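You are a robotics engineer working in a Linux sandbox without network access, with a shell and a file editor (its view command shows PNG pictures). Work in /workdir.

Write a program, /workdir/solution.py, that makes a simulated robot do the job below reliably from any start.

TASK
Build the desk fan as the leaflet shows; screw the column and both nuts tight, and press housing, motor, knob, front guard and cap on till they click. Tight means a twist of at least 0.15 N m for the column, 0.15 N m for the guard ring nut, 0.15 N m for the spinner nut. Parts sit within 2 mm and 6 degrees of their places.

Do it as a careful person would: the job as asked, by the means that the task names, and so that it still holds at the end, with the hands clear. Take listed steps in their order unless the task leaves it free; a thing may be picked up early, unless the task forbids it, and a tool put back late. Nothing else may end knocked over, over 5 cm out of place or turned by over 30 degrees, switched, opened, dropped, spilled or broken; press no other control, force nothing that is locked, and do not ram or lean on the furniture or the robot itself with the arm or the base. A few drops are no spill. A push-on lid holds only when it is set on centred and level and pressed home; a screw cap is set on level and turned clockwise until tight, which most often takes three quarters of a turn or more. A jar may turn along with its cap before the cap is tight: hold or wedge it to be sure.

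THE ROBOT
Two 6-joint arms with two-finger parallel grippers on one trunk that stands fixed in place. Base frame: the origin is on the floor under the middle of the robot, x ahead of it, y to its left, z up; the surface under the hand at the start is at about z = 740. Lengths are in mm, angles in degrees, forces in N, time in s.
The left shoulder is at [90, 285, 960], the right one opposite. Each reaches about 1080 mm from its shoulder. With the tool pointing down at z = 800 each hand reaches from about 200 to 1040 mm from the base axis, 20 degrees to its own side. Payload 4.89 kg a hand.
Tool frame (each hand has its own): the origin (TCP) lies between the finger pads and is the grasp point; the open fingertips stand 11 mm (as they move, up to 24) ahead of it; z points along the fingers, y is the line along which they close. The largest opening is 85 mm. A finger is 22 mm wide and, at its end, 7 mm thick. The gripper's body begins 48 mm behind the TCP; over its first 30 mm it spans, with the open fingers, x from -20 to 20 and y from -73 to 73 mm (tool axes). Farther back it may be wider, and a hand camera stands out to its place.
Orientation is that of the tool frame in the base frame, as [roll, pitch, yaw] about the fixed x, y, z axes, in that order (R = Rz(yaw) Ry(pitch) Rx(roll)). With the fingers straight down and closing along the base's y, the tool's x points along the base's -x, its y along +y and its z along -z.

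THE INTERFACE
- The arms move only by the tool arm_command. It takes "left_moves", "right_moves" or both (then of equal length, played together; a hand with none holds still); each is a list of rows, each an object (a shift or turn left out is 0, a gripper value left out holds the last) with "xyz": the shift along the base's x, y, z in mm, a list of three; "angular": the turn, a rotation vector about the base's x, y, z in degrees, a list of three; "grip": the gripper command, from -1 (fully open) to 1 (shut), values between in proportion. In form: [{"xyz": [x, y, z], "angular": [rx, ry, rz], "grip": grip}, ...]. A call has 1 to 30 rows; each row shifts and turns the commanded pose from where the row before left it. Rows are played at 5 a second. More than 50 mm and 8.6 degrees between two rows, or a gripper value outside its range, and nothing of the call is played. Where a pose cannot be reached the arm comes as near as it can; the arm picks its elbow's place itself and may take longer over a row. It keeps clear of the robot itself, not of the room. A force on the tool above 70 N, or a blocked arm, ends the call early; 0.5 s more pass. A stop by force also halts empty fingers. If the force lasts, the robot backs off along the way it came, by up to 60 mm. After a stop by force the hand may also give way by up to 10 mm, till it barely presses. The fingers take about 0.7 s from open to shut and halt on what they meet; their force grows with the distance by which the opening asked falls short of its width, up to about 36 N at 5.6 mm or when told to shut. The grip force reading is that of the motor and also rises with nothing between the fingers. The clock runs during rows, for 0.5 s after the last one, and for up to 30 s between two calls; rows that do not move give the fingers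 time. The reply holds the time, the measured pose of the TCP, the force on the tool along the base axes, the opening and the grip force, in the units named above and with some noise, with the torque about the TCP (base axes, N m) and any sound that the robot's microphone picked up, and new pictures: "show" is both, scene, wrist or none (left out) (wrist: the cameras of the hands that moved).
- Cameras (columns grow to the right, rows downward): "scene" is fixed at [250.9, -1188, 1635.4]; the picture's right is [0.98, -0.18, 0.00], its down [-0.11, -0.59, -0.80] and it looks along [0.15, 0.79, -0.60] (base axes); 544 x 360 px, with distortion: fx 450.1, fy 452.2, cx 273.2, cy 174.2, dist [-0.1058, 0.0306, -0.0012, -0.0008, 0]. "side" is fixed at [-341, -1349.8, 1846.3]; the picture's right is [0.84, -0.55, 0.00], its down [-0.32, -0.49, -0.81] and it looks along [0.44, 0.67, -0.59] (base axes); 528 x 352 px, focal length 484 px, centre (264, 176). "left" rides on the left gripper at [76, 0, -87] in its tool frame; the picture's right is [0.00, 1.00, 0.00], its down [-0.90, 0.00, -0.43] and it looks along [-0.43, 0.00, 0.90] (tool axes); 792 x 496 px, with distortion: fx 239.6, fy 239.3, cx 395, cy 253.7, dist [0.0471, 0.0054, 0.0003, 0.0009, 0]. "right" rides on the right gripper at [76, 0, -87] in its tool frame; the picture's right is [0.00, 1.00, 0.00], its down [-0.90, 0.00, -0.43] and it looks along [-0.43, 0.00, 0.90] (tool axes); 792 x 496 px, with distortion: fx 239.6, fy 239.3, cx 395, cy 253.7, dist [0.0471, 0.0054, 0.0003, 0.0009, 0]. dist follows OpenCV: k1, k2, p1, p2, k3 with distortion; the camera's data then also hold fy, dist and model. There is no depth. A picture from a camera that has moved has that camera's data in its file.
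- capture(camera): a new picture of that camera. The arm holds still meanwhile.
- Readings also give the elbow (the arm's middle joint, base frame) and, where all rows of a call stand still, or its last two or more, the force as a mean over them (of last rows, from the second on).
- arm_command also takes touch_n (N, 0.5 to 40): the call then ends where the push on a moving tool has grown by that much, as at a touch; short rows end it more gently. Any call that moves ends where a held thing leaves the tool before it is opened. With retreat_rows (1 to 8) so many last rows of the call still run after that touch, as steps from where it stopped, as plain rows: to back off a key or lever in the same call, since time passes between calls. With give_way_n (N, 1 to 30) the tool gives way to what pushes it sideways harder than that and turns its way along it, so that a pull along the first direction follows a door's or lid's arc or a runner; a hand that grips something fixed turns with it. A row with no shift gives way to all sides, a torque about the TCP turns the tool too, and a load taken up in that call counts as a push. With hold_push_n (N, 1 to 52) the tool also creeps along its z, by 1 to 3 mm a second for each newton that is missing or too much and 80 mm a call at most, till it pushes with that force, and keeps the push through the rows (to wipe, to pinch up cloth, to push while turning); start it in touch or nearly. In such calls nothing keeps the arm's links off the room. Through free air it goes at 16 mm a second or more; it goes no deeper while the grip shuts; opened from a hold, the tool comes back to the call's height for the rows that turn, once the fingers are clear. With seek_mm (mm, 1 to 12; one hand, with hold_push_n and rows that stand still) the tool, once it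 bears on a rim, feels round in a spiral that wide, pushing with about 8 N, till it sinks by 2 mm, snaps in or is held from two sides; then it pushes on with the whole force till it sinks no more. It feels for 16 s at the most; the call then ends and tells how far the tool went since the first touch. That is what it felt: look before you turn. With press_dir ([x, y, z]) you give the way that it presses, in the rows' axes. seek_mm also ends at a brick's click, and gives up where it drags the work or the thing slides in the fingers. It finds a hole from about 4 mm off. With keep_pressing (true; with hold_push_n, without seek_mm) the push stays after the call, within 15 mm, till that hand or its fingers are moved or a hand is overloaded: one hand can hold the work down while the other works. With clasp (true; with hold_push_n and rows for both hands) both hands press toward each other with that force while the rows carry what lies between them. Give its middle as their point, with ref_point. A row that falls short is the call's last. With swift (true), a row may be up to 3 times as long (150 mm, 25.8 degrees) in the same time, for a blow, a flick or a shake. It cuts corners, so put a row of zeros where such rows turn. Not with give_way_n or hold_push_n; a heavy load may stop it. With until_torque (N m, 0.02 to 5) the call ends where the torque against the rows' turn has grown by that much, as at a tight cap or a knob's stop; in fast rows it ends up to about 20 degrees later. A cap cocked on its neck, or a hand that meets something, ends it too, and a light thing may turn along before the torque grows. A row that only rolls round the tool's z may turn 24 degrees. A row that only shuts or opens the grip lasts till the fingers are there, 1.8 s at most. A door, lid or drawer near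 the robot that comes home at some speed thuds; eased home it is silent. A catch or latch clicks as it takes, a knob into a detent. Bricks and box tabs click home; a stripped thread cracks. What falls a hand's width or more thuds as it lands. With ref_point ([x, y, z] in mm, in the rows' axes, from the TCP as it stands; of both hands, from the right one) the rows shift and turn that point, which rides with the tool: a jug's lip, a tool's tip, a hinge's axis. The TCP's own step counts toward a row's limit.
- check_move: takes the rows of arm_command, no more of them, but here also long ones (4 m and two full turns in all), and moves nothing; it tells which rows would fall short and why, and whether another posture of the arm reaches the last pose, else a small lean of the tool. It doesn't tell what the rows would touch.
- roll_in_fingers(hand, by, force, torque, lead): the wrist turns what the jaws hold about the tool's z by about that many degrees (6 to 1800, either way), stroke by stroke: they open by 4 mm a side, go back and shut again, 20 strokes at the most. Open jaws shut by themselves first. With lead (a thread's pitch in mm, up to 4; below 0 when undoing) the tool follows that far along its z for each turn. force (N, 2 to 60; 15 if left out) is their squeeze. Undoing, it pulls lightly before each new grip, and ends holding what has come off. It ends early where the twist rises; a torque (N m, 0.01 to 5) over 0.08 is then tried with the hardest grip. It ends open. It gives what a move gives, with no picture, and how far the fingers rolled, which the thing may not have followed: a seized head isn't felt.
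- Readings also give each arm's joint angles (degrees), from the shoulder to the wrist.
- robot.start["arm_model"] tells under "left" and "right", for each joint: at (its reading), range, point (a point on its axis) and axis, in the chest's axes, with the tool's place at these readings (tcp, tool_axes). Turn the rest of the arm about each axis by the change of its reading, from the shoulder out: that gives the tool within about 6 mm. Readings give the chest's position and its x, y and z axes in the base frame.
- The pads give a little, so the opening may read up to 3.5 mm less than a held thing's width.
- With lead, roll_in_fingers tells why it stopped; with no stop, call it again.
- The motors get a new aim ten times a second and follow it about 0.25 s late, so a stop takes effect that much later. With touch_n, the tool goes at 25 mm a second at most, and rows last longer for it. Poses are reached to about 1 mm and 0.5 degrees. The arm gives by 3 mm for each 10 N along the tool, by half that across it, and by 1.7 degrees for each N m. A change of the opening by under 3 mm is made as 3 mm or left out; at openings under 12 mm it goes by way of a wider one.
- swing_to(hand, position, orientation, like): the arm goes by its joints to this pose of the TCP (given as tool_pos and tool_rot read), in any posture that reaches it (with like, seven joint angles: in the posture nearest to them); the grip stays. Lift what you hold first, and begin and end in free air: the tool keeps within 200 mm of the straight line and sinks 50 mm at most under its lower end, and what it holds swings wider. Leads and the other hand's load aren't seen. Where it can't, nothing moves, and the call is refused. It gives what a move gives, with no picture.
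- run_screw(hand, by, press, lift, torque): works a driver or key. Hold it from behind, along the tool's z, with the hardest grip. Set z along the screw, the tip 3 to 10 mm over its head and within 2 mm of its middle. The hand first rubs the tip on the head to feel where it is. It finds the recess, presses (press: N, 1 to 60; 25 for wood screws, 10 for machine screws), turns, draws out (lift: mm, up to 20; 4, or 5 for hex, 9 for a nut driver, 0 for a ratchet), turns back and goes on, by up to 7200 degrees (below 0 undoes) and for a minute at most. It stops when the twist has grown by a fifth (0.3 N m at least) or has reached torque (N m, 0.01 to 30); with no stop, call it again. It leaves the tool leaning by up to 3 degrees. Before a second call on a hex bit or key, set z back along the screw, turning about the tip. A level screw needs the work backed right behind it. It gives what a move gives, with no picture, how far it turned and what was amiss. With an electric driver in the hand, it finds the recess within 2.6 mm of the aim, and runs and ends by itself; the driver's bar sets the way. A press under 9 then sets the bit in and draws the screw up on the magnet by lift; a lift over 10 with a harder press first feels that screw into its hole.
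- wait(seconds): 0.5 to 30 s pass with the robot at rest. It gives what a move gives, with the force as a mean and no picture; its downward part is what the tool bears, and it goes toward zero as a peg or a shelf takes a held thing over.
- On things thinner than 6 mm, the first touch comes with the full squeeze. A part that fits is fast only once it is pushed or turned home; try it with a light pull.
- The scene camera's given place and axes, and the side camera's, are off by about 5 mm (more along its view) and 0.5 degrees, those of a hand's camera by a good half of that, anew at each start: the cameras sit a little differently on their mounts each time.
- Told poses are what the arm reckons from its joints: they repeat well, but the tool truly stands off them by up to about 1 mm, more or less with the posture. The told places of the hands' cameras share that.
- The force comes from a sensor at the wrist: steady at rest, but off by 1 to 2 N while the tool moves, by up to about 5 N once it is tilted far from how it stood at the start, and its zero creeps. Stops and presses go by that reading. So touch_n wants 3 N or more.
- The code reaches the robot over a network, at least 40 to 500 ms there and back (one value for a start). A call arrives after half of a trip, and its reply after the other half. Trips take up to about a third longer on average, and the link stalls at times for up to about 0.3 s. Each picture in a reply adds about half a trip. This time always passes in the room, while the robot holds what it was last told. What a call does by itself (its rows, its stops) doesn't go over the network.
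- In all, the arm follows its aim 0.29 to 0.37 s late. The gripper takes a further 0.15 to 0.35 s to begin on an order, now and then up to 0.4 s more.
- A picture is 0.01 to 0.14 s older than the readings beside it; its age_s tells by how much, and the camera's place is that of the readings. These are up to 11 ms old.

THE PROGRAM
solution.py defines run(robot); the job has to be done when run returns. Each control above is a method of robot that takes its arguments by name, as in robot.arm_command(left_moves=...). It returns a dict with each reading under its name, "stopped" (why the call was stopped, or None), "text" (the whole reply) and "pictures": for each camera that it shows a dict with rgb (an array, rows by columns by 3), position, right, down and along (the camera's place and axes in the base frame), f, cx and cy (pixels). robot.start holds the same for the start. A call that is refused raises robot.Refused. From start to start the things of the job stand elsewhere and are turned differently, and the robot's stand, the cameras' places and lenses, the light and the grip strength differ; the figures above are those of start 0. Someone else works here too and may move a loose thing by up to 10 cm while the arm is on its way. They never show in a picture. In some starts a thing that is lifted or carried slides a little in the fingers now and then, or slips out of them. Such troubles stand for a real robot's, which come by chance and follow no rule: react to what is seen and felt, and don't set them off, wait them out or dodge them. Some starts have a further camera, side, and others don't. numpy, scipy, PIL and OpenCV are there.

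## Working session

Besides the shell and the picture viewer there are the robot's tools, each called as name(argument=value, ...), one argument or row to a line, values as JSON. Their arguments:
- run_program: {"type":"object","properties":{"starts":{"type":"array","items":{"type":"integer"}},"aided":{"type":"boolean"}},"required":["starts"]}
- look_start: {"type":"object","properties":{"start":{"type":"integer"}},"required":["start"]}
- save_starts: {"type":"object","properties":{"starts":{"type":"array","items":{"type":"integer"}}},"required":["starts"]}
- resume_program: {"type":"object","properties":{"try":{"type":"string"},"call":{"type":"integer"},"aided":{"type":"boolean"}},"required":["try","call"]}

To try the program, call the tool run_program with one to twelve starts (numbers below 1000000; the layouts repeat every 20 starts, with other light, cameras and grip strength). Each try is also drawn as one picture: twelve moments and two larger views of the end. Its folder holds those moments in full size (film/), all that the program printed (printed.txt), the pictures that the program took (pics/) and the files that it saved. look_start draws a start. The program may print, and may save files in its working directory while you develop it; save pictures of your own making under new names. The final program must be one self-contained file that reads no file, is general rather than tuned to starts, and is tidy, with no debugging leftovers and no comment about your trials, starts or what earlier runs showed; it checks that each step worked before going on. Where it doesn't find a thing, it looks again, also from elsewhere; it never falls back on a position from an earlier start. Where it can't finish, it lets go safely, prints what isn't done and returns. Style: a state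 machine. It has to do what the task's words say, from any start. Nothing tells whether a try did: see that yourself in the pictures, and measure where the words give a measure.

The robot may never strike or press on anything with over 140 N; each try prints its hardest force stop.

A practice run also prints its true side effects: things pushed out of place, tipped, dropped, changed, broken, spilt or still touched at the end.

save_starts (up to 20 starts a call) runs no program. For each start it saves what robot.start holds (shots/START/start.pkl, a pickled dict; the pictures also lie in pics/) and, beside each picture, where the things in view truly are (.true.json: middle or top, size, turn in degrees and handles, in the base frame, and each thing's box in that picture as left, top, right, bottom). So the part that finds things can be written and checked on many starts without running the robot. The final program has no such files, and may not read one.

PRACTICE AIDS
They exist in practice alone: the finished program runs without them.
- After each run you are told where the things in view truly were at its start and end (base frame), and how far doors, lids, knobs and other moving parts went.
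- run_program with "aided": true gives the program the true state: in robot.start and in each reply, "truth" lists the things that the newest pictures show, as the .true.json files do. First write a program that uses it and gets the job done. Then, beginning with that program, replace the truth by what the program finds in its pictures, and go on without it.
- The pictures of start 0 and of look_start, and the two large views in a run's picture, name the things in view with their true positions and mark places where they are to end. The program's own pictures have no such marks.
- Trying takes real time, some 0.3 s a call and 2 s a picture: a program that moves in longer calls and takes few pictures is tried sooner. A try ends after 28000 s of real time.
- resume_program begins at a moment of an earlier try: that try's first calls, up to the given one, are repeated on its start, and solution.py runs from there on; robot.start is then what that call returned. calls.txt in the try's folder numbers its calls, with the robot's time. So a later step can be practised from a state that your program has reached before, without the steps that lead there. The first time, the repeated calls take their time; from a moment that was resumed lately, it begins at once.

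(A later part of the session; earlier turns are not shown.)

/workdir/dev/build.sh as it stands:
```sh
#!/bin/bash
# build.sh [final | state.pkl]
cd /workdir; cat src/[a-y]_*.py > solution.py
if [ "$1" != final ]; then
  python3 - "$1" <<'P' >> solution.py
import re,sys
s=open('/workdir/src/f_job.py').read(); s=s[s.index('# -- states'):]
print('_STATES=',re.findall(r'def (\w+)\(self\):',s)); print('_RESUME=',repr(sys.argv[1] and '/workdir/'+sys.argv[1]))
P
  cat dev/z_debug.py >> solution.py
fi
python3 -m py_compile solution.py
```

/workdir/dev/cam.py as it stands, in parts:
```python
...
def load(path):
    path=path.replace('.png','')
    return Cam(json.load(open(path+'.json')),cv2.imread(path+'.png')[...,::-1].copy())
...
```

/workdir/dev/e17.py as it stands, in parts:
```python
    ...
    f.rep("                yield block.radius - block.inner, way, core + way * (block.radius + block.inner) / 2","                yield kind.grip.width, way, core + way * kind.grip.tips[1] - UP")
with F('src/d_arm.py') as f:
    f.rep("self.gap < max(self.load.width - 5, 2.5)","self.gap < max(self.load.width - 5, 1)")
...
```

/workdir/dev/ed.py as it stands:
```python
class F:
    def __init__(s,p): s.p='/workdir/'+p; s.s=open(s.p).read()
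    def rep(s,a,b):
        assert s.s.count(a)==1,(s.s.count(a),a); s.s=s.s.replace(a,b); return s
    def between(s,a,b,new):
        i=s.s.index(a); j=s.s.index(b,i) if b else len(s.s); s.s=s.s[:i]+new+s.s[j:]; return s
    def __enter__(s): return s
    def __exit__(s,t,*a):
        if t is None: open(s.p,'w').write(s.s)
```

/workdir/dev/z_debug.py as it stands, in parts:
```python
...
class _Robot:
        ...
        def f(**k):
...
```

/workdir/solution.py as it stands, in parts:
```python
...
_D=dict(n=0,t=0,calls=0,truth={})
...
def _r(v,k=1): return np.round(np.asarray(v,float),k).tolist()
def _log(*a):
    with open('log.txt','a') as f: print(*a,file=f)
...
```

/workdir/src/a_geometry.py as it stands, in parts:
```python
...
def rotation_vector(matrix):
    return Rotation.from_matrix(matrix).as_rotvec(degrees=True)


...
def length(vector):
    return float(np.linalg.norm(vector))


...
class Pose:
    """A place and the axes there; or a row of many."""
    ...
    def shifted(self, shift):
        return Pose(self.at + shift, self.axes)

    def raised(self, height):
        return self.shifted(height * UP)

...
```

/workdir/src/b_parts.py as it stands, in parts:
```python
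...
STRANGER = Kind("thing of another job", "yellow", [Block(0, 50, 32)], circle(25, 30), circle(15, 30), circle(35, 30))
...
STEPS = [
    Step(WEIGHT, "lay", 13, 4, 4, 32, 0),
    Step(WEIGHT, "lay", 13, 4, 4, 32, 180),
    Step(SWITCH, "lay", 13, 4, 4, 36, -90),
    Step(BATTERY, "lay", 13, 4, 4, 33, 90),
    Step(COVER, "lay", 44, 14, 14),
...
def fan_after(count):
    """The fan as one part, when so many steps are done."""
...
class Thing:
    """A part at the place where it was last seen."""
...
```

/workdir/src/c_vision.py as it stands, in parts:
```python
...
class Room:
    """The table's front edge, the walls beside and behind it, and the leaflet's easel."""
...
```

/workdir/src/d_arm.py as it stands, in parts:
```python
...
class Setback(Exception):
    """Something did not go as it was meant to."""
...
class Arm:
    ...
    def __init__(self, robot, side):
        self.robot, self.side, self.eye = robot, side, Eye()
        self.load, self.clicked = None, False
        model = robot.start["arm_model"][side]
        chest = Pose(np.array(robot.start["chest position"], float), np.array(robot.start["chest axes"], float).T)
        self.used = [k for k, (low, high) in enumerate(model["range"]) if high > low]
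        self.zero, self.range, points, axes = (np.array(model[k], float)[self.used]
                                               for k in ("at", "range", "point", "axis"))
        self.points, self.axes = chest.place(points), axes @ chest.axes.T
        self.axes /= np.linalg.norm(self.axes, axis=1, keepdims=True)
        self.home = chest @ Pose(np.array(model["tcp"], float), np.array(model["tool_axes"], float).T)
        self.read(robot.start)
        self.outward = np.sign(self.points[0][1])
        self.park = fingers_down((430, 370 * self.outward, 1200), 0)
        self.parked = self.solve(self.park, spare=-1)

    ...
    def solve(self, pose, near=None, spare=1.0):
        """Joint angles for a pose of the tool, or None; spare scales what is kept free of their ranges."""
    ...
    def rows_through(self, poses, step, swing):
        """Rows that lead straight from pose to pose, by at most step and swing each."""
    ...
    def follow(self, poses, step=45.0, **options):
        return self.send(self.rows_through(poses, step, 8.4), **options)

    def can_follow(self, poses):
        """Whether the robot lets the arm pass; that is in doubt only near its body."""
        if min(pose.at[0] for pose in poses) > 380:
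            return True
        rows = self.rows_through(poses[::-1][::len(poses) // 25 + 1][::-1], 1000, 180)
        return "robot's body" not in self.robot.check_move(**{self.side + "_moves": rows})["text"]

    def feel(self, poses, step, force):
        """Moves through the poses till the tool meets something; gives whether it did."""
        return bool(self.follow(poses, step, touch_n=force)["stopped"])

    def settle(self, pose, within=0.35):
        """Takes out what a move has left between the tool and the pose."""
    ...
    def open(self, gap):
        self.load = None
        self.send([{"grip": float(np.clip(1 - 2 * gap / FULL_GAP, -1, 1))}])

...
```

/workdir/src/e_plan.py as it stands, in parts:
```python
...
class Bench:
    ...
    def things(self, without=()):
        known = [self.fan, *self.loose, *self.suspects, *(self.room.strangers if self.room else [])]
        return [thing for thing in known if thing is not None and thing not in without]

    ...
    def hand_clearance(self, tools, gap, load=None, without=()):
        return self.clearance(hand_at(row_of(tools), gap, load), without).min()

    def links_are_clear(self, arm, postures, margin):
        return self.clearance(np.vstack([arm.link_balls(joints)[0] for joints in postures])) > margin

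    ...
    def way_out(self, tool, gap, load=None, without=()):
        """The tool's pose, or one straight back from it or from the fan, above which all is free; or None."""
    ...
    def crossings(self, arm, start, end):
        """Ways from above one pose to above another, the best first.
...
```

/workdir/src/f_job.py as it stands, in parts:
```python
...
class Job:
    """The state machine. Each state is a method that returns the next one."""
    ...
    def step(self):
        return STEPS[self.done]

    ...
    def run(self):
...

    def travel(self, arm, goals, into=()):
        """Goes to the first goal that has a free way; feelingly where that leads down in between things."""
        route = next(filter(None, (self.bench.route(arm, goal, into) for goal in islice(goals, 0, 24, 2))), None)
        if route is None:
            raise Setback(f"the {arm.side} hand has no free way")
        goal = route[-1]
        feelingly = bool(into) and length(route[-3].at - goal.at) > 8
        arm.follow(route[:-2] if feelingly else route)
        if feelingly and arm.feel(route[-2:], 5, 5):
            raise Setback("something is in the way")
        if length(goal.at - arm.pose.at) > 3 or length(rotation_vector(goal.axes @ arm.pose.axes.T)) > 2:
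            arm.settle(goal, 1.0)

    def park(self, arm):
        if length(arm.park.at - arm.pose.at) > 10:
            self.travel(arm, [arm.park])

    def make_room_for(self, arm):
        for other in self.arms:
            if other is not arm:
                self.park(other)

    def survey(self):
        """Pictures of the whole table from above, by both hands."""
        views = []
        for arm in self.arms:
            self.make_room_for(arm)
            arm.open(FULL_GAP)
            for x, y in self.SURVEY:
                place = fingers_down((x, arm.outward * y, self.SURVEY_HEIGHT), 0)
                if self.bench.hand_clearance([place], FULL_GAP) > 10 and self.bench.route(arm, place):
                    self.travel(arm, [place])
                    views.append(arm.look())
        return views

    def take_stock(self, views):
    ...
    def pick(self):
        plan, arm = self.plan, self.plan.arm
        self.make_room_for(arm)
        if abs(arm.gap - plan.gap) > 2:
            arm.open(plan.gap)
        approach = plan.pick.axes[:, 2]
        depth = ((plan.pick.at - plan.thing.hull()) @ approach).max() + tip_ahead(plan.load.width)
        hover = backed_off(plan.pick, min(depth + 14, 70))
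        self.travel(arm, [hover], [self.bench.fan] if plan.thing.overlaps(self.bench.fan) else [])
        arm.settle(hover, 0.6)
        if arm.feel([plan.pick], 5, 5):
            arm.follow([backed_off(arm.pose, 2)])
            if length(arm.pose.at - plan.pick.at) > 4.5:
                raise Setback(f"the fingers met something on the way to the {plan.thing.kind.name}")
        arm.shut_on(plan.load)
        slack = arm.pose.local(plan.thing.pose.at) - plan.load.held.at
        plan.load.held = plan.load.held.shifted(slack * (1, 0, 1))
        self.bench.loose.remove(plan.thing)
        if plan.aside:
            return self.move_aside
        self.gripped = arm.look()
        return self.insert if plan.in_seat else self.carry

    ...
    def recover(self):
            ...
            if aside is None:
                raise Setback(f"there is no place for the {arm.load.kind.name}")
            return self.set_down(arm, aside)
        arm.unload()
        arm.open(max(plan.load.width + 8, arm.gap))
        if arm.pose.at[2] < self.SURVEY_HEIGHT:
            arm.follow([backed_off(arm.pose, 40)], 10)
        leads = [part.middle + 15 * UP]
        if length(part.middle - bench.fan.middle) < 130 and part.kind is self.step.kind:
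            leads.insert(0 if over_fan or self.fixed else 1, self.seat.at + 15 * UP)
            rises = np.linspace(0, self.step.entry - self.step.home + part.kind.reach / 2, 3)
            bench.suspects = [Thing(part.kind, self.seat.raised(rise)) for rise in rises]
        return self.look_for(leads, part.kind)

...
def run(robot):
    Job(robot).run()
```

```bash
cd /workdir && sed -n 236,270p runs/040_start35/log.txt | cut -c1-330 | grep -v "check left"; echo ...; sed -n 333,460p runs/040_start35/log.txt | grep -v "check left" | cut -c1-230 | head -24; sed -n 262,460p runs/040_start35/log.txt | grep "check" | cut -c1-150 | sed -E 's/short by.*//' | sort | uniq -c
```

```text
[5] insert c344 t416 real 387 
      c349 l 7x {'touch_n': 4} p[375.4, -34.9, 809.2] r[180.0, 0.3, 162.9] F[-0.8, 0.3, -0.5] T[-0.02, -0.11, 0.0] g21.5 stopped in row 4 (left hand): the force on the tool changed by as much as was asked; the commanded pose now lies on the row's line, as far along as th
    v058 slide -0.8 gap 21.5 err [0.0, 0.1, 0.2] tyaw -81.0 tilt 0 foot 782.0
      c351 l 4x {'hold_push_n': 8} p[375.8, -35.7, 808.8] r[180.0, 0.3, 162.9] F[-2.5, 1.8, 9.0] T[0.05, -0.03, -0.02] g21.5
      c354 l 5x {'touch_n': 4} p[375.6, -35.6, 809.1] r[180.0, 0.3, 162.9] F[-0.7, 0.2, -0.9] T[-0.01, -0.09, -0.03] g21.5 stopped in row 3 (left hand): the force on the tool changed by as much as was asked; the commanded pose now lies on the row's line, as far along as th
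    v059 slide -0.8 gap 21.5 err [0.2, 0.5, -0.0] tyaw -81.0 tilt 0 foot 782.0
      c356 l 4x {'hold_push_n': 8, 'seek_mm': 4} p[375.1, -35.5, 803.2] r[-180.0, -0.2, 162.9] F[-0.8, 0.1, 0.6] T[-0.01, -0.07, -0.01] g21.5 the left tool went since the first touch: [-0.6, 0.4, -5.9] stopped in row 4 (left hand): it sank and bears again, or is held from two sides; the commanded pose is now the measured one
      c357 l 3x {'touch_n': 4} p[375.0, -35.6, 803.2] r[-180.0, -0.1, 162.9] F[-1.1, 0.1, 0.4] T[0.0, -0.13, -0.01] g21.5 stopped in row 3 (left hand): the force on the tool changed by as much as was asked; the commanded pose now lies on the row's line, as far along as th
[5] press c357 t433 real 404 h 35.5 (start 35.5 home 34)
      c358 l 6x {'hold_push_n': 18} p[375.3, -35.9, 801.4] r[180.0, 0.0, 162.9] F[-3.2, 3.0, 17.7] T[0.11, 0.04, 0.0] g21.5 heard: snap
[5] release c358 t435 real 406 h 33.7 (start 35.5 home 34)
      c361 l 1x {} p[375.4, -35.9, 801.8] r[180.0, -0.1, 162.9] F[0.3, -0.1, -0.2] T[0.01, 0.04, -0.01] g32.5
[5] verify c362 t440 real 410 
    v060 locate fan ok at [410.7, -36.1] yaw -91.6 moved 0.2 sup 0.89 sight 0.83 col 1.00/0.00 err [0.7, -0.1, 0.0] tyaw -92.0 tilt 0 foot 740.0
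[5] advance c365 t443 real 412 
[6] choose c365 t443 real 412 now [([374.0, -36.0, 782.0], 0)]
[6] study c365 t443 real 412 
      c366 l 1x {} p[484.0, -58.6, 846.7] r[180.0, -0.1, 162.9] F[-1.1, -0.1, -0.8] T[0.02, -0.16, -0.01] g84.7
    case_065 column 5 views spot [388.0, 304.0, 754.0] FOUND [387.0, 303.0, 754.0] t92 score 0.98 err [0.2, 0.3, 0.1] tyaw -160.0 tilt 90 foot 740.0
[6] choose c382 t466 real 430 now [([374.0, -36.0, 782.0], 0)]
[6] prepare c382 t466 real 430 
[6] pick c382 t466 real 431 left column tilt 58 aside ([408.0, 260.0, 740.0], 0)
      c383 l 1x {} p[402.5, 310.1, 848.1] r[179.9, 0.0, 20.3] F[-1.5, 0.1, -1.0] T[0.0, -0.21, -0.02] g31.9
      c386 l 5x {'touch_n': 5} p[347.5, 277.0, 770.9] r[-136.6, -42.8, -11.4] F[0.5, -0.9, -0.1] T[0.17, -0.36, -0.06] g31.9 stopped in row 5 (left hand): the force on the tool changed by as much as was asked; the commanded pose now lies on the row's line, as far along as th
      c388 l 1x {} p[346.3, 276.0, 772.1] r[-136.6, -42.7, -11.4] F[0.3, -0.1, -1.3] T[0.12, -0.21, -0.03] g0.0
      c389 l 1x {} p[346.3, 276.0, 772.1] r[-136.6, -42.7, -11.4] F[0.4, -0.1, -1.7] T[0.14, -0.22, -0.03] g24.1
  SETBACK the fingers did not close on the column
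[6] recover c389 t480 real 437 
      c391 l 1x {} p[346.3, 276.0, 772.1] r[-136.6, -42.7, -11.4] F[0.4, -0.2, -1.7] T[0.16, -0.22, -0.02] g24.1
[6] study c392 t485 real 439 
      c393 l 1x {} p[321.8, 252.3, 792.2] r[-136.6, -42.7, -11.4] F[-0.7, -0.2, -1.2] T[0.11, -0.26, -0.12] g85.3
...
      c462 l 24x {} p[321.5, 252.7, 820.2] r[-136.6, -42.7, -11.4] F[-0.7, -0.2, -1.6] T[0.14, -0.3, -0.11] g85.3 left hand out of reach, approached as far as the arm can: row 1 (row 1: the arm would meet the robot's body; short b
  SETBACK the arm does not get to its place
[6] recover c462 t495 real 451 
[6] study c463 t497 real 452 
[6] search c463 t497 real 452 
      c464 l 1x {} p[321.5, 252.7, 820.3] r[-136.6, -42.7, -11.4] F[0.2, -0.2, -1.9] T[0.16, -0.26, -0.04] g85.3
      c533 l 30x {} p[321.5, 252.7, 820.3] r[-136.6, -42.7, -11.4] F[0.2, -0.2, -1.9] T[0.16, -0.26, -0.05] g85.3 left hand out of reach, approached as far as the arm can: row 1 (row 1: the arm would meet the robot's body; short b
  SETBACK the arm does not get to its place
[6] recover c534 t510 real 469 
[6] study c535 t513 real 469 
[6] search c535 t513 real 469 
      c536 l 1x {} p[319.4, 303.2, 1013.8] r[-152.0, -43.3, 32.7] F[0.1, 0.2, -1.5] T[0.16, -0.09, -0.05] g85.3
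      c552 r 1x {} p[429.2, -370.0, 1199.7] r[179.9, 0.1, 179.7] F[0.5, 0.8, 0.5] T[-0.09, 0.07, -0.02] g85.3
    stock [('fan', 0, [411.0, -36.0], 0.0), ('column', 89, [392.0, 304.0], 0.5), ('ousing', 0, [280.0, -122.0], 0.81), ('motor', 0, [348.0, -208.0], 0.7), (' guard', 0, [576.0, 324.0], 0.78), ('ng nut', 0, [334.0, -290.0], 0.7), (
    tile_077 column 4 views spot [338.0, 292.0, 755.0] FOUND [391.0, 303.0, 755.0] t90 score 0.85 err [-0.7, 0.2, 0.8] tyaw -71.0 tilt 90 foot 737.0
    tile_077 column 4 views spot [538.0, 292.0, 755.0] FOUND [391.0, 303.0, 758.0] t82 score 0.69 err [-1.4, 0.0, 3.8] tyaw -71.0 tilt 90 foot 737.0
[6] study c564 t553 real 531 
      c565 l 1x {} p[429.5, 369.8, 1199.9] r[-180.0, 0.1, 179.9] F[-0.8, 0.1, -1.6] T[-0.01, -0.11, -0.03] g85.3
    case_082 column 5 views spot [391.0, 303.0, 755.0] FOUND [392.0, 304.0, 754.0] t91 score 0.99 err [0.3, 0.7, -0.4] tyaw -71.0 tilt 90 foot 737.0
[6] choose c580 t607 real 555 
[6] prepare c580 t607 real 555 
[6] pick c580 t607 real 556 right column tilt 40 aside ([388.0, 260.0, 740.0], 0)
      c582 r 1x {} p[429.2, -369.3, 1199.8] r[179.6, -0.1, -179.9] F[-0.2, 0.7, 0.8] T[-0.1, 0.0, 0.01] g44.1
      c585 r 9x {'touch_n': 5} p[386.4, 296.8, 770.0] r[161.5, 36.5, -171.3] F[-0.7, 0.7, 1.8] T[-0.17, 0.05, -0.07] g44.1
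     98       check left hand would fall short: row 1 (row 1: the arm would meet the robot's body; 
     34       check left hand would fall short: row 1, 2 (row 1: the arm would meet the robot's body; 
```

```bash
cd /workdir && grep -n "^\[12\] verify" -A12 runs/040_start30/log.txt | cut -c1-200; grep -h "^\[12\] verify" -A3 runs/0[34]*/log.txt | grep "locate fan" | sed -E 's/.*(sup [0-9.]+).*(col [0-9.]+).*/\1 \2/' | tr '\n' ';'
```

```text
427:[12] verify c602 t1390 real 1038 
428-    v137 locate fan ok at [696.9, -6.5] yaw -80.7 moved 0.5 sup 0.68 sight 0.87 col 1.00/0.08 err [-2.1, -0.5, 78.0] tyaw -88.0 tilt 0 foot 740.0
429-  SETBACK the spinner nut does not show in its seat
430-[12] recover c604 t1393 real 1039 
431-      c606 r 1x {} p[635.3, 37.3, 1008.0] r[179.9, -0.1, -35.1] F[0.5, 0.6, -0.9] T[-0.06, 0.05, 0.01] g36.4
432-[12] study c607 t1398 real 1041 
433-      c608 r 1x {} p[635.2, 37.1, 1048.2] r[179.9, -0.1, -35.1] F[0.8, 0.5, -1.3] T[-0.05, 0.08, -0.01] g85.1
434-    case_142 spinner nut 5 views spot [697.0, -7.0, 951.0] FOUND [697.0, -5.0, 945.0] t3 score 1.08 err [-2.0, 1.0, 0.1] tyaw -58.0 tilt 0 foot 936.0
435-[12] choose c618 t1420 real 1054 
436-[12] prepare c618 t1420 real 1054 
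437-[12] advance c618 t1420 real 1054 
438-[13] choose c618 t1420 real 1054 now [([699.0, -6.0, 945.0], 0)]
439-[13] prepare c618 t1420 real 1054 
sup 0.71 col 0.85;sup 0.93 col 0.97;sup 0.91 col 1.00;sup 0.88 col 0.99;sup 0.83 col 1.00;sup 0.75 col 1.00;sup 0.89 col 1.00;sup 0.90 col 1.00;sup 0.73 col 1.00;sup 0.89 col 1.00;sup 0.87 col 1.00;sup 0.95 col 1.00;sup 0.80 col 1.00;sup 0.89 col 0.86;sup 0.92 col 0.99;sup 0.97 col 1.00;sup 0.91 col 1.00;sup 0.95 col 1.00;sup 0.90 col 1.00;sup 0.99 col 1.00;sup 0.92 col 1.00;sup 0.81 col 1.00;sup 0.87 col 1.00;sup 0.96 col 1.00;sup 0.68 col 1.00;sup 0.84 col 1.00;sup 0.83 col 1.00;sup 0.88 col 1.00;sup 0.90 col 1.00;sup 0.93 col 1.00;sup 0.88 col 1.00;sup 0.93 col 0.97;sup 0.70 col 1.00;sup 0.80 col 1.00;
```

```bash
cd /workdir/dev && python3 - <<'E'
from ed import F
with F('src/d_arm.py') as f:
    f.rep('''        self.load, self.clicked = None, False
''','''        self.load, self.clicked = None, False
        self.trail = []         # the poses through which it has come since it was parked
''')
    f.rep('''        rows = self.rows_through(poses[::-1][::len(poses) // 25 + 1][::-1], 1000, 180)
''','''        rows = self.rows_through(poses[:2] + poses[2:-3:len(poses) // 25 + 1] + poses[-3:], 1000, 180)
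''')
with F('src/f_job.py') as f:
    f.between('''    def travel(self''','''    def make_room_for''','''    def travel(self, arm, goals, into=()):
        """Goes to the first goal that has a free way; feelingly where that leads down in between things."""
        route = next(filter(None, (self.bench.route(arm, goal, into) for goal in islice(goals, 0, 24, 2))), None)
        if route:
            goal, feelingly = route[-1], bool(into) and length(route[-3].at - route[-1].at) > 8
            arm.follow(route[:-2] if feelingly else route)
            if feelingly and arm.feel(route[-2:], 5, 5):
                raise Setback("something is in the way")
        if not route or length(goal.at - arm.pose.at) > 25:
            self.back_out(arm)
            raise Setback(f"the {arm.side} hand has no free way")
        arm.trail[-2:] = route[1:]
        if length(goal.at - arm.pose.at) > 3 or length(rotation_vector(goal.axes @ arm.pose.axes.T)) > 2:
            arm.settle(goal, 1.0)

    def back_out(self, arm):
        """Takes the hand a good way back as it has come, so far as that is still free."""
        way, trail, bench = [arm.pose], arm.trail[::-1], self.bench
        for pose in trail:
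            between = [pose.shifted(share * (way[-1].at - pose.at)) for share in (0, 0.25, 0.5, 0.75)]
            postures = arm.postures([*way, pose], spare=-1)
            if (length(way[-1].at - arm.pose.at) > 250 or length(way[-1].at - pose.at) > 250 or not postures
                    or bench.hand_clearance(between, arm.gap, arm.load) < -4
                    or not bench.links_are_clear(arm, postures, -4)):
                break
            way.append(pose)
        arm.trail = trail[len(way) - 1:][::-1] + [way[-1]] * 2
        arm.follow(way, 30)

    def park(self, arm):
        if length(arm.park.at - arm.pose.at) > 10:
            self.travel(arm, [arm.park])
        arm.trail = []

''')
    f.rep('''        if length(part.middle - bench.fan.middle) < 130 and part.kind is self.step.kind:
''','''        if self.fixed or (length(part.middle - bench.fan.middle) < 130 and part.kind is self.step.kind):
''')
E
cd /workdir; dev/build.sh runs/040_start34/state_466.pkl
```

```text
(no output)
```

```bash
cd /workdir/dev && python3 - <<'E'
from ed import F
with F('src/f_job.py') as f:
    f.rep('''        if self.fixed or (length(part.middle - bench.fan.middle) < 130 and part.kind is self.step.kind):
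''','''        if part.kind is self.step.kind and (self.fixed or length(part.middle - bench.fan.middle) < 130):
''')
    f.rep('''        self.bench.loose.remove(plan.thing)
        if plan.aside:''','''        self.bench.loose.remove(plan.thing)
        self.fixed = False
        if plan.aside:''')
E
cd /workdir; dev/build.sh runs/040_start34/state_466.pkl
```

```text
(no output)
```

resume_program(
  try="040_start34",
  call=466,
  aided=true,
)

```text
start 34: the program ran to its end; ended at 1222 s after 78 calls; force stops 0; side effects: none; picture: runs/041_start34/film.png
truly, at the start (base frame, mm): desk fan base middle [615.0, -38.0, 769.0], turned -90.0 degrees; ballast weight middle [541.0, 136.0, 751.0], turned 119.0 degrees; ballast weight middle [472.0, 358.0, 751.0], turned 160.0 degrees; battery pack middle [484.0, 74.0, 751.0], turned 31.0 degrees; speed switch middle [629.0, 253.0, 759.0], turned -134.0 degrees; base cover middle [667.0, 135.0, 755.0], turned 156.0 degrees; rear guard middle [750.0, 331.0, 760.0], turned -86.0 degrees; propeller middle [672.0, -187.0, 752.0], turned -14.0 degrees; column middle [603.0, 309.0, 754.0], turned -175.0 degrees; speed knob middle [804.0, 61.0, 747.0], turned -39.0 degrees; motor housing middle [479.0, -79.0, 770.0], turned -76.0 degrees; desk fan motor middle [468.0, -159.0, 778.0], turned -121.0 degrees; guard ring nut middle [515.0, -234.0, 746.0], turned -86.0 degrees; spinner nut middle [546.0, -411.0, 749.0], turned -125.0 degrees; front guard middle [746.0, -359.0, 767.0], turned -82.0 degrees; hub cap middle [719.0, 8.0, 747.0], turned -81.0 degrees
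truly, at the end (base frame, mm): desk fan base middle [616.0, -35.0, 769.0], turned -91.0 degrees; ballast weight middle [616.0, -4.0, 755.0], turned 89.0 degrees; ballast weight middle [615.0, -67.0, 755.0], turned -91.0 degrees; battery pack middle [649.0, -36.0, 755.0], turned -91.0 degrees; speed switch middle [579.0, -35.0, 763.0], turned -1.0 degrees; base cover middle [615.0, -35.0, 769.0], turned -91.0 degrees; rear guard middle [615.0, -35.0, 904.0], turned -126.0 degrees; propeller middle [617.0, -34.0, 924.0], turned -18.0 degrees; column middle [616.0, -35.0, 817.0], turned -131.0 degrees; speed knob middle [579.0, -35.0, 782.0], turned 19.0 degrees; motor housing middle [616.0, -35.0, 869.0], turned -80.0 degrees; desk fan motor middle [616.0, -35.0, 910.0], turned -111.0 degrees; guard ring nut middle [616.0, -35.0, 893.0], turned -79.0 degrees; spinner nut middle [616.0, -35.0, 945.0], turned -105.0 degrees; front guard middle [615.0, -35.0, 945.0], turned -53.0 degrees; hub cap middle [615.0, -35.0, 970.0], turned -105.0 degrees
the fan is built
```

```bash
cd /workdir && grep "^\[14\] choose" -A26 runs/041_start34/log.txt | cut -c1-170 | head -40
```

```text
[14] choose c26 t1099 real 33 now [([615.0, -35.0, 945.0], 0)]
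[14] prepare c26 t1099 real 33 
[14] inspect c26 t1099 real 34 
      c28 l 1x {} p[429.9, 369.4, 1199.9] r[179.9, -0.2, 179.6] F[-0.4, 0.0, -0.1] T[0.0, -0.05, 0.0] g60.2
    v006 locate hub cap ok at [718.1, 8.1] yaw 0.0 moved 1.0 sup 0.57 sight 1.00 col 1.00/0.00 err [-0.9, 0.1, -0.5] tyaw -81.0 tilt 0 foot 740.0
[14] pick c31 t1122 real 43 left hub cap tilt 14 aside ([722.0, 160.0, 740.0], 0)
      c37 l 6x {'touch_n': 5} p[719.2, 12.9, 765.4] r[-179.7, 14.2, 75.0] F[0.4, 1.6, -0.6] T[-0.25, 0.09, 0.0] g60.2
      c38 l 1x {} p[718.9, 13.0, 765.3] r[180.0, 14.4, 75.1] F[0.2, 1.2, -0.3] T[-0.19, 0.05, 0.01] g44.5
[14] move_aside c38 t1139 real 49 
      c40 l 8x {'touch_n': 4} p[723.4, 164.8, 765.4] r[-180.0, 14.0, 75.1] F[0.0, 1.1, -0.2] T[-0.2, 0.02, 0.01] g44.5 stopped in row 7 (left hand): the force on the tool
      c41 l 1x {} p[723.4, 164.8, 765.4] r[-180.0, 14.0, 75.1] F[0.0, 1.3, -0.5] T[-0.21, 0.03, 0.01] g57.9
[14] study c42 t1148 real 54 
      c43 l 1x {} p[726.7, 176.3, 813.9] r[-180.0, 14.0, 75.0] F[0.1, 1.0, -0.9] T[-0.2, 0.03, 0.0] g84.8
    case_011 hub cap 5 views spot [722.0, 160.0, 746.0] FOUND [722.0, 161.0, 746.0] t0 score 1.21 err [-0.2, -0.3, -0.5] tyaw -82.0 tilt 0 foot 740.0
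[14] choose c53 t1171 real 69 
[14] prepare c53 t1171 real 69 
[14] inspect c53 t1171 real 69 
      c54 l 1x {} p[731.2, 143.7, 844.8] r[-179.9, 0.1, -61.7] F[-0.9, 0.1, 0.2] T[-0.03, -0.14, 0.01] g60.2
    v012 locate fan ok at [614.7, -34.7] yaw -91.0 moved 0.9 sup 0.98 sight 0.88 col 1.00/0.00 err [-1.3, 0.3, 87.0] tyaw -91.0 tilt 0 foot 740.0
    v013 locate hub cap ok at [721.9, 161.0] yaw -142.9 moved 0.3 sup 1.00 sight 1.00 col 1.00/0.00 err [-0.1, -0.0, -0.5] tyaw -82.0 tilt 0 foot 740.0
[14] pick c58 t1184 real 74 left hub cap tilt 0 aside None
      c60 l 5x {'touch_n': 5} p[721.9, 160.9, 765.4] r[179.8, 0.1, -67.7] F[-0.3, 0.1, 0.1] T[-0.03, -0.03, 0.0] g60.2
      c61 l 1x {} p[721.9, 160.8, 765.5] r[179.8, 0.2, -67.7] F[-0.1, -0.3, 0.5] T[0.03, -0.02, 0.0] g43.5
[14] carry c62 t1192 real 79 
[14] insert c64 t1198 real 83 
      c69 l 7x {'touch_n': 4} p[614.6, -34.7, 990.2] r[180.0, -0.1, -90.8] F[0.1, 0.0, 1.5] T[0.01, -0.04, 0.01] g43.5 stopped in row 7 (left hand): the force on the tool
[14] press c69 t1205 real 88 h 224.3 (start 224.3 home 223.4)
      c70 l 6x {'hold_push_n': 18} p[615.2, -34.6, 988.9] r[-179.9, -0.2, -90.8] F[-1.5, 1.2, 17.9] T[0.07, 0.13, 0.01] g43.5 heard: snap
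[14] release c70 t1208 real 91 h 223.0 (start 224.3 home 223.4)
      c74 l 1x {} p[615.0, -34.4, 989.0] r[180.0, -0.1, -90.8] F[0.0, 0.1, 0.1] T[-0.03, 0.0, 0.0] g54.4
[14] verify c75 t1215 real 99 
    v016 locate fan ok at [614.6, -35.1] yaw -91.0 moved 0.4 sup 0.98 sight 0.88 col 1.00/0.37 err [-1.4, -0.1, 89.2] tyaw -91.0 tilt 0 foot 740.0
[14] advance c77 t1218 real 101 
[15] choose c77 t1218 real 101 now [([615.0, -35.0, 970.0], 0)]
[15] finish c77 t1218 real 101 
```

```bash
cd /workdir && cat dev/off.py | head -60
```

```text
import sys,glob,json,time,pickle; sys.path.insert(0,'/workdir/dev')
import numpy as np,cv2
from lay import layout
src=''.join(open(f).read() for f in sorted(glob.glob('/workdir/src/[a-y]_*.py')))
import types
S=types.ModuleType('S'); sys.modules['S']=S; exec(compile(src,'S','exec'),S.__dict__); globals().update({k:v for k,v in S.__dict__.items() if not k.startswith('__')})
TN={'fan':'desk fan base','motor':'desk fan motor'}; BASE=fan_after(0); KINDS=[BASE]+[s.kind for s in STEPS]
def loadview(f,eye,gap=85,held=None):
    f=f.replace('.png',''); d=json.load(open(f+'.json')); d['rgb']=cv2.imread(f+'.png')[...,::-1]
    r,dn,al=(np.array(d[k]) for k in ('right','down','along'))
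    if 'tool_at' in d: tool=Pose(np.array(d['tool_at']),np.array(d['tool_axes'])); gap=d['gap']
    else:
        x=-0.902*dn-0.431*al; z=-0.431*dn+0.902*al; R=np.c_[x,r,z]; tool=Pose(np.array(d['position'])-R@CAMERA_IN_TOOL,R)
    return View(eye,d,tool,gap,held)
def survey(k):
    D=glob.glob(f'/workdir/runs/01[89]_start{k}')[0]; eyes={h:Eye() for h in SIDES}; V=[]
    for h in SIDES:
        v=[loadview(f,eyes[h]) for f in sorted(glob.glob(f'{D}/sv*_{h}.png'))]; V+=v
    room=Room.seen_in(V); pts=np.array([(room.front+x,y,TABLE) for x in range(30,400,12) for y in range(-450,450,12)],float)
    for e in eyes.values(): e.learn_grey([v for v in V if v.eye is e],pts)
    return eyes,V,room
KN={k.name:k for k in KINDS}
def lv(D,n):
    f=f'{D}/v{n:03d}'; d=json.load(open(f+'.json')); e=Eye(); e.mount=np.array(d['mount']); e.grey=np.array(d['grey'])
    load=d['load'] and Load(KN[d['load'][0]],Pose(np.array(d['load'][1]),np.array(d['load'][2])),0)
    v=loadview(f,e,held=load); v.d=d; return v
def tile(v,outl,c,span,size=300,beside=True):
    uv=v.project(c); s=span*240/length(v.camera().at-c); k=size/2/s
    M=np.array([[k,0,size/2-k*uv[0]],[0,k,size/2-k*uv[1]]]); im=cv2.warpAffine(v.image,M,(size,size),flags=cv2.INTER_CUBIC); im=np.clip(im*1.1,0,255).astype(np.uint8)
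    if outl is not None:
      seen=v.snap(outl,2)[0]
      for p in v.project(outl.points[seen]): cv2.circle(im,tuple(np.round((p*k+M[:,2])*8).astype(int)),8,(255,0,0),-1,cv2.LINE_AA,3)
    return im
def sheet(tiles,w=5):
    tiles=list(tiles)
    while len(tiles)%w: tiles.append(tiles[0]*0)
    cv2.imwrite('/tmp/m.png',np.vstack([np.hstack(tiles[i:i+w]) for i in range(0,len(tiles),w)])[...,::-1])
def cases(pre='024',kind=''):
    import re
    for f in sum([sorted(glob.glob(f'/workdir/runs/{p}*/case_*.pkl')) for p in pre.split(',')],[]):
        c=pickle.load(open(f,'rb'))
        if re.search(kind,c['kind']) and c['truth']:
            c['D']=f.rsplit('/',1)[0]; c['id']=f.split('/')[-2].replace('_start','s')+':'+f[-7:-4]; c['t']=min(c['truth'],key=lambda t:length(np.subtract(t['centre'][:2],c['spot'][:2]))); yield c
def case_world(c):
    K=dict(KN); K.update({k.name:k for k in (STRANGER,fan_after(c['done'] if not c['id'].startswith('024') else 0))}); un=lambda p:Thing(K[p[0]],Pose(p[1],p[2])); r=c['room']
    room=Room(r[0],r[1],Pose(r[2],r[3]),220.,[un(p) for p in r[4]]); return [lv(c['D'],n) for n in c['views']],room,[un(c['fan'])]+[un(p) for p in c['loose']]+room.strangers
```

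```bash
cd /workdir/dev && cat > w.py <<'E'
# offline world: a Job from a saved state, with a kinematic stand-in robot
from off import *
class Fake:
    class Refused(Exception): pass
    def __init__(s,k): s.start=pickle.load(open(f'/workdir/shots/{k%20}/start.pkl','rb'))
    def check_move(s,**k): return {'text':''}
def world(run,n):
    s=pickle.load(open(f'/workdir/runs/{run}/state_{n}.pkl','rb')); job=Job(Fake(int(run.split('start')[1]))); job.done=s['done']; job.calibrated=True
    K={k.name:k for k in [st.kind for st in STEPS]+[STRANGER,fan_after(job.done)]}; un=lambda p:Thing(K[p[0]],Pose(p[1],p[2])); r=s['room']
    job.bench.room=Room(r[0],r[1],Pose(r[2],r[3]),220.,[un(p) for p in r[4]]); job.bench.fan=un(s['fan']); job.bench.loose=[un(p) for p in s['loose']]
    for a in job.arms: a.pose=a.park; a.joints=a.parked
    return job
def put(a,p,r,gap):
    a.pose=Pose(np.array(p,float),Rotation.from_euler('xyz',r,degrees=True).as_matrix()); a.joints=a.solve(a.pose,spare=-1); a.gap=gap
E
cat > t.py <<'E'
from w import *
job=world('040_start34',492); b=job.bench; a=job.arms[0]
print(b.room.easel.at, b.fan.middle)
for p,g in (([813.5, 33.7, 799.5],59.5),([819.6, 37.1, 819.7],85)):
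    put(a,p,[-179.9,-20.1,-164.8],g); print('joints',a.joints.round(), a.range[2])
    st=b.way_out(a.pose,a.gap); print('out',st and st.at, b.hand_clearance([a.pose],g))
    st=st or a.pose; n=0
    print([a.solve(st.raised(z),spare=0.2) is not None for z in range(0,200,20)])
    for c in b.crossings(a,st,a.park):
        n+=1
        if n<4: print(c[0].at.round(), arm_ok:=a.postures([*c,a.park],a.joints,0.2) is not None, b.hand_clearance(c,g))
    print(n, b.route(a,a.park) is not None)
E
python3 t.py
```

```text
[862.89273896 -22.5        740.        ] [615.71194685 -34.67386836 740.        ]
joints [15. 76. 15. 73. 80. 29.] [  2. 164.]
out [813.5  33.7 799.5] 36.71537830657127
[True, True, True, False, False, False, False, False, False, False]
[814.  34. 847.] False 34.34203786968446
[814.  34. 847.] False 24.445676517294622
[814.  34. 847.] False 44.402286106484155
96 False
joints [15. 81.  3. 66. 80. 28.] [  2. 164.]
out [819.6  37.1 819.7] 41.48219600662419
[False, False, False, False, False, False, False, False, False, False]
[820.  37. 839.] False 46.60795383062295
[820.  37. 839.] False 37.374413271965935
[820.  37. 839.] False 51.24947048630101
96 False
```

```bash
cd /workdir && cat > dev/h_stuck.py <<'E'

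_trav=Job.travel
def travel(self,arm,goals,into=()):
    rng=_D.setdefault('rng',np.random.default_rng(int(abs(self.robot.start['left_tool_pos'][1])*10)))
    if self.calibrated and self.setbacks<2 and self.done<15 and rng.random()<0.09:
        p=arm.pose.at; n=len(arm.trail); self.back_out(arm)
        _log(f'  STUCK {arm.side} load {arm.load and arm.load.kind.name} from {_r(p,0)} to {_r(arm.pose.at,0)} trail {n}->{len(arm.trail)}')
        raise Setback('forced')
    return _trav(self,arm,goals,into)
Job.travel=travel
E
dev/build.sh; cat dev/h_stuck.py >> solution.py
```

```text
(no output)
```

run_program(
  starts=[34,35,29],
  aided=true,
)

```text
start 34: the program ran to its end; ended at 1579 s after 664 calls; force stops 0; side effects: none; picture: runs/042_start34/film.png
truly, at the start (base frame, mm): desk fan base middle [615.0, -38.0, 769.0], turned -90.0 degrees; ballast weight middle [541.0, 136.0, 751.0], turned 119.0 degrees; ballast weight middle [472.0, 358.0, 751.0], turned 160.0 degrees; battery pack middle [484.0, 74.0, 751.0], turned 31.0 degrees; speed switch middle [629.0, 253.0, 759.0], turned -134.0 degrees; base cover middle [667.0, 135.0, 755.0], turned 156.0 degrees; rear guard middle [750.0, 331.0, 760.0], turned -86.0 degrees; propeller middle [672.0, -187.0, 752.0], turned -14.0 degrees; column middle [603.0, 309.0, 754.0], turned -175.0 degrees; speed knob middle [804.0, 61.0, 747.0], turned -39.0 degrees; motor housing middle [479.0, -79.0, 770.0], turned -76.0 degrees; desk fan motor middle [468.0, -159.0, 778.0], turned -121.0 degrees; guard ring nut middle [515.0, -234.0, 746.0], turned -86.0 degrees; spinner nut middle [546.0, -411.0, 749.0], turned -125.0 degrees; front guard middle [746.0, -359.0, 767.0], turned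 -82.0 degrees; hub cap middle [719.0, 8.0, 747.0], turned -81.0 degrees
truly, at the end (base frame, mm): desk fan base middle [616.0, -37.0, 769.0], turned -91.0 degrees; ballast weight middle [617.0, -5.0, 755.0], turned -92.0 degrees; ballast weight middle [615.0, -68.0, 755.0], turned -91.0 degrees; battery pack middle [649.0, -38.0, 755.0], turned -92.0 degrees; speed switch middle [580.0, -36.0, 763.0], turned -1.0 degrees; base cover middle [616.0, -37.0, 769.0], turned -91.0 degrees; rear guard middle [616.0, -37.0, 904.0], turned -129.0 degrees; propeller middle [617.0, -35.0, 924.0], turned -18.0 degrees; column middle [616.0, -37.0, 817.0], turned -134.0 degrees; speed knob middle [580.0, -36.0, 782.0], turned -100.0 degrees; motor housing middle [616.0, -37.0, 869.0], turned -81.0 degrees; desk fan motor middle [616.0, -37.0, 910.0], turned -113.0 degrees; guard ring nut middle [616.0, -37.0, 893.0], turned -83.0 degrees; spinner nut middle [616.0, -37.0, 945.0], turned -112.0 degrees; front guard middle [616.0, -37.0, 945.0], turned -55.0 degrees; hub cap middle [616.0, -37.0, 970.0], turned -106.0 degrees
pick: forced
inspect: forced
study: forced
search: forced
the fan is built

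start 35: the program ran to its end; ended at 2088 s after 2818 calls; force stops 0; side effects: none; picture: runs/042_start35/film.png
truly, at the start (base frame, mm): desk fan base middle [407.0, -36.0, 769.0], turned -92.0 degrees; ballast weight middle [284.0, 75.0, 751.0], turned 154.0 degrees; ballast weight middle [405.0, 75.0, 751.0], turned -11.0 degrees; battery pack middle [349.0, 214.0, 751.0], turned 177.0 degrees; speed switch middle [274.0, 362.0, 759.0], turned -110.0 degrees; base cover middle [524.0, 123.0, 755.0], turned -171.0 degrees; rear guard middle [577.0, 323.0, 760.0], turned -87.0 degrees; propeller middle [537.0, -196.0, 752.0], turned 119.0 degrees; column middle [387.0, 303.0, 754.0], turned -160.0 degrees; speed knob middle [517.0, 13.0, 747.0], turned -139.0 degrees; motor housing middle [279.0, -123.0, 770.0], turned -75.0 degrees; desk fan motor middle [347.0, -208.0, 778.0], turned -124.0 degrees; guard ring nut middle [333.0, -290.0, 746.0], turned -95.0 degrees; spinner nut middle [309.0, -355.0, 749.0], turned -83.0 degrees; front guard middle [491.0, -398.0, 767.0], turned -81.0 degrees; hub cap middle [572.0, -70.0, 747.0], turned -93.0 degrees
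truly, at the end (base frame, mm): desk fan base middle [411.0, -34.0, 769.0], turned -93.0 degrees; ballast weight middle [409.0, -66.0, 755.0], turned -93.0 degrees; ballast weight middle [412.0, -2.0, 755.0], turned -93.0 degrees; battery pack middle [444.0, -36.0, 755.0], turned 87.0 degrees; speed switch middle [375.0, -32.0, 763.0], turned 88.0 degrees; base cover middle [411.0, -34.0, 769.0], turned -93.0 degrees; rear guard middle [411.0, -35.0, 904.0], turned -141.0 degrees; propeller middle [409.0, -35.0, 924.0], turned 135.0 degrees; column middle [411.0, -34.0, 817.0], turned -89.0 degrees; speed knob middle [375.0, -32.0, 782.0], turned 160.0 degrees; motor housing middle [411.0, -34.0, 869.0], turned -70.0 degrees; desk fan motor middle [411.0, -34.0, 910.0], turned -114.0 degrees; guard ring nut middle [411.0, -34.0, 893.0], turned -74.0 degrees; spinner nut middle [411.0, -34.0, 945.0], turned -71.0 degrees; front guard middle [411.0, -35.0, 945.0], turned -21.0 degrees; hub cap middle [411.0, -35.0, 970.0], turned -65.0 degrees
study: forced
study: forced
pick: the fingers met something on the way to the column
study: the left hand has no free way
inspect: forced
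inspect: forced
pick: forced
move_aside: forced
study: forced
the fan is built

start 29: the program ran to its end; ended at 1984 s after 935 calls; force stops 0; side effects: none; picture: runs/042_start29/film.png
truly, at the start (base frame, mm): desk fan base middle [580.0, 12.0, 769.0], turned 155.0 degrees; ballast weight middle [722.0, -59.0, 751.0], turned 14.0 degrees; ballast weight middle [753.0, 2.0, 751.0], turned -90.0 degrees; battery pack middle [640.0, 176.0, 751.0], turned -145.0 degrees; speed switch middle [690.0, 336.0, 759.0], turned 14.0 degrees; base cover middle [828.0, 127.0, 755.0], turned 66.0 degrees; rear guard middle [895.0, 346.0, 760.0], turned -73.0 degrees; propeller middle [850.0, -177.0, 752.0], turned 10.0 degrees; column middle [755.0, 371.0, 754.0], turned -110.0 degrees; speed knob middle [895.0, -16.0, 747.0], turned -155.0 degrees; motor housing middle [629.0, -131.0, 770.0], turned -93.0 degrees; desk fan motor middle [655.0, -227.0, 754.0], turned -151.0 degrees; guard ring nut middle [625.0, -310.0, 746.0], turned -83.0 degrees; spinner nut middle [579.0, -248.0, 749.0], turned -44.0 degrees; front guard middle [862.0, -372.0, 767.0], turned -66.0 degrees; hub cap middle [881.0, -73.0, 747.0], turned 96.0 degrees
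truly, at the end (base frame, mm): desk fan base middle [587.0, 9.0, 769.0], turned 154.0 degrees; ballast weight middle [616.0, -6.0, 755.0], turned -26.0 degrees; ballast weight middle [558.0, 22.0, 755.0], turned -26.0 degrees; battery pack middle [573.0, -22.0, 755.0], turned -26.0 degrees; speed switch middle [603.0, 41.0, 763.0], turned 64.0 degrees; base cover middle [587.0, 9.0, 769.0], turned 154.0 degrees; rear guard middle [587.0, 9.0, 904.0], turned -105.0 degrees; propeller middle [587.0, 11.0, 924.0], turned 21.0 degrees; column middle [587.0, 9.0, 817.0], turned 137.0 degrees; speed knob middle [603.0, 41.0, 782.0], turned -176.0 degrees; motor housing middle [587.0, 9.0, 869.0], turned -89.0 degrees; desk fan motor middle [587.0, 9.0, 910.0], turned -71.0 degrees; guard ring nut middle [587.0, 9.0, 893.0], turned -81.0 degrees; spinner nut middle [587.0, 9.0, 945.0], turned -43.0 degrees; front guard middle [587.0, 9.0, 945.0], turned -37.0 degrees; hub cap middle [587.0, 9.0, 970.0], turned 105.0 degrees
pick: forced
study: forced
verify: the cover sits turned against the base
study: forced
search: forced
pick: forced
study: forced
pick: forced
pick: forced
pick: forced
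verify: forced
study: forced
the fan is built
```

```bash
cd /workdir; python3 dev/st.py 042; grep -h STUCK runs/042*/log.txt | cut -c8-
```

```text
042_start29 [15] finish c933 t1972 real  |  [1] !pick:forced !study:forced SEARCH t0  [4] !verify:ts turned against the base t1z14  [6] !study:forced SEARCH !search:forced SEARCH t90 aside0 t0  [7] !pick:forced !study:forced SEARCH t0 aside0 t0  [8] !pick:forced t90 aside0 t0  [11] !pick:forced t0  [13] !pick:forced t0  [14] !verify:forced !study:forced SEARCH t5z223
042_start34 [15] finish c662 t1570 real  |  [1] !pick:forced t0 !inspect:forced SEARCH t0  [14] !study:forced SEARCH !search:forced SEARCH t0
042_start35 [15] finish c2815 t2078 real |  [2] !study:forced SEARCH !study:forced SEARCH t0  [6] !pick:g on the way to the column !study:left hand has no free way SEARCH t91 aside0 t0  [7] !inspect:forced t0 !inspect:forced SEARCH t0  [12] !pick:forced t13 aside0 t0  [14] !move_aside:forced !study:forced SEARCH t0
 right load None from [429.0, -370.0, 1198.0] to [429.0, -370.0, 1198.0] trail 0->2
 right load None from [798.0, -44.0, 820.0] to [605.0, -91.0, 977.0] trail 22->10
 right load None from [730.0, -42.0, 858.0] to [561.0, -160.0, 1032.0] trail 23->8
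 left load None from [766.0, 360.0, 848.0] to [581.0, 365.0, 1041.0] trail 21->10
 left load None from [720.0, 110.0, 1041.0] to [616.0, 340.0, 1039.0] trail 36->25
 right load None from [706.0, -133.0, 859.0] to [543.0, -209.0, 1073.0] trail 21->7
 right load None from [612.0, -142.0, 856.0] to [520.0, -242.0, 1099.0] trail 45->6
 right load None from [669.0, -236.0, 848.0] to [540.0, -9.0, 939.0] trail 303->214
 left load None from [429.0, 370.0, 1201.0] to [429.0, 370.0, 1201.0] trail 0->2
 right load None from [429.0, -368.0, 1202.0] to [429.0, -368.0, 1202.0] trail 0->2
 right load None from [776.0, -161.0, 822.0] to [559.0, -53.0, 958.0] trail 54->47
 right load None from [796.0, -336.0, 852.0] to [637.0, -159.0, 932.0] trail 169->162
 right load None from [587.0, 8.0, 1019.0] to [773.0, -45.0, 777.0] trail 284->276
 right load None from [572.0, 17.0, 1076.0] to [802.0, -53.0, 778.0] trail 292->275
 left load None from [573.0, 68.0, 820.0] to [498.0, 310.0, 785.0] trail 161->127
 left load None from [561.0, 139.0, 857.0] to [435.0, 368.0, 840.0] trail 174->122
 left load None from [614.0, 38.0, 818.0] to [495.0, 258.0, 868.0] trail 134->125
 left load None from [740.0, 166.0, 845.0] to [579.0, 242.0, 1044.0] trail 49->7
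 left load None from [580.0, 110.0, 1040.0] to [720.0, 339.0, 1040.0] trail 35->23
 left load None from [302.0, 335.0, 875.0] to [396.0, 80.0, 836.0] trail 199->191
 left load None from [295.0, 353.0, 864.0] to [389.0, 359.0, 1096.0] trail 43->7
 right load None from [429.0, -369.0, 1200.0] to [429.0, -370.0, 1200.0] trail 0->2
 right load None from [486.0, -41.0, 897.0] to [457.0, -205.0, 1101.0] trail 13->6
 right load None from [299.0, -118.0, 856.0] to [429.0, -190.0, 1064.0] trail 63->8
 right load None from [333.0, -50.0, 1000.0] to [451.0, -249.0, 1128.0] trail 32->5
 left load None from [383.0, -354.0, 812.0] to [466.0, -167.0, 958.0] trail 23->17
 right load hub cap from [572.0, -75.0, 766.0] to [472.0, -123.0, 990.0] trail 224->217
 right load None from [467.0, -257.0, 815.0] to [373.0, -102.0, 1030.0] trail 223->214
```

```bash
cd /workdir && awk '/^\[/{if(n>20)print s, n, last; s=$1" "$2" "$3; n=0} /check /{n++; last=substr($0,12,110)}' runs/042_start35/log.txt; grep -n "SETBACK the fingers met" -B8 -A3 runs/042_start35/log.txt | cut -c1-210; grep "^\[" runs/042_start35/log.txt | tail -1
```

```text
[2] study c147 114  left hand would fall short: row 19, 20 (row 19: the arm would meet the robot's body; short by 6.0 mm and 2.0 
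[2] study c306 118  left hand would fall short: row 19, 20 (row 19: the arm would meet the robot's body; short by 6.0 mm and 2.0 
[6] study c568 1633  left hand would fall short: row 1, 2, 3 (row 1: the arm would meet the robot's body; short by 245.0 mm and 0.
382-[6] study c542 t637 real 511 
383-      c543 l 1x {} p[481.4, -16.1, 846.3] r[179.6, 0.2, -166.1] F[-0.3, -0.1, -1.0] T[0.04, -0.05, -0.02] g85.3
384-    case_089 column 5 views spot [388.0, 304.0, 754.0] FOUND [387.0, 303.0, 754.0] t91 score 0.94 err [0.1, 0.4, -0.3] tyaw -160.0 tilt 90 foot 740.0
385-[6] choose c559 t660 real 531 now [([372.0, -34.0, 782.0], 0)]
386-[6] prepare c559 t660 real 531 
387-[6] pick c559 t660 real 532 left column tilt 58 aside ([408.0, 260.0, 740.0], 0)
388-      c560 l 1x {} p[403.0, 309.5, 849.1] r[-179.9, -0.2, 20.5] F[-0.4, -0.1, -1.5] T[0.04, -0.07, -0.02] g32.5
389-      c564 l 5x {'touch_n': 5} p[347.4, 276.6, 770.9] r[-136.7, -43.1, -11.0] F[0.3, -0.4, -1.6] T[0.22, -0.32, 0.0] g32.5 stopped in row 5 (left hand): the force on the tool changed by as much as was asked
390:  SETBACK the fingers met something on the way to the column
391-[6] recover c565 t672 real 537 
392-      c567 l 1x {} p[345.4, 275.5, 772.1] r[-136.7, -43.0, -11.0] F[-0.1, -0.3, -1.7] T[0.16, -0.27, -0.04] g32.5
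393-[6] study c568 t677 real 539 
[15] finish c2815 t2078 real 1823 
```

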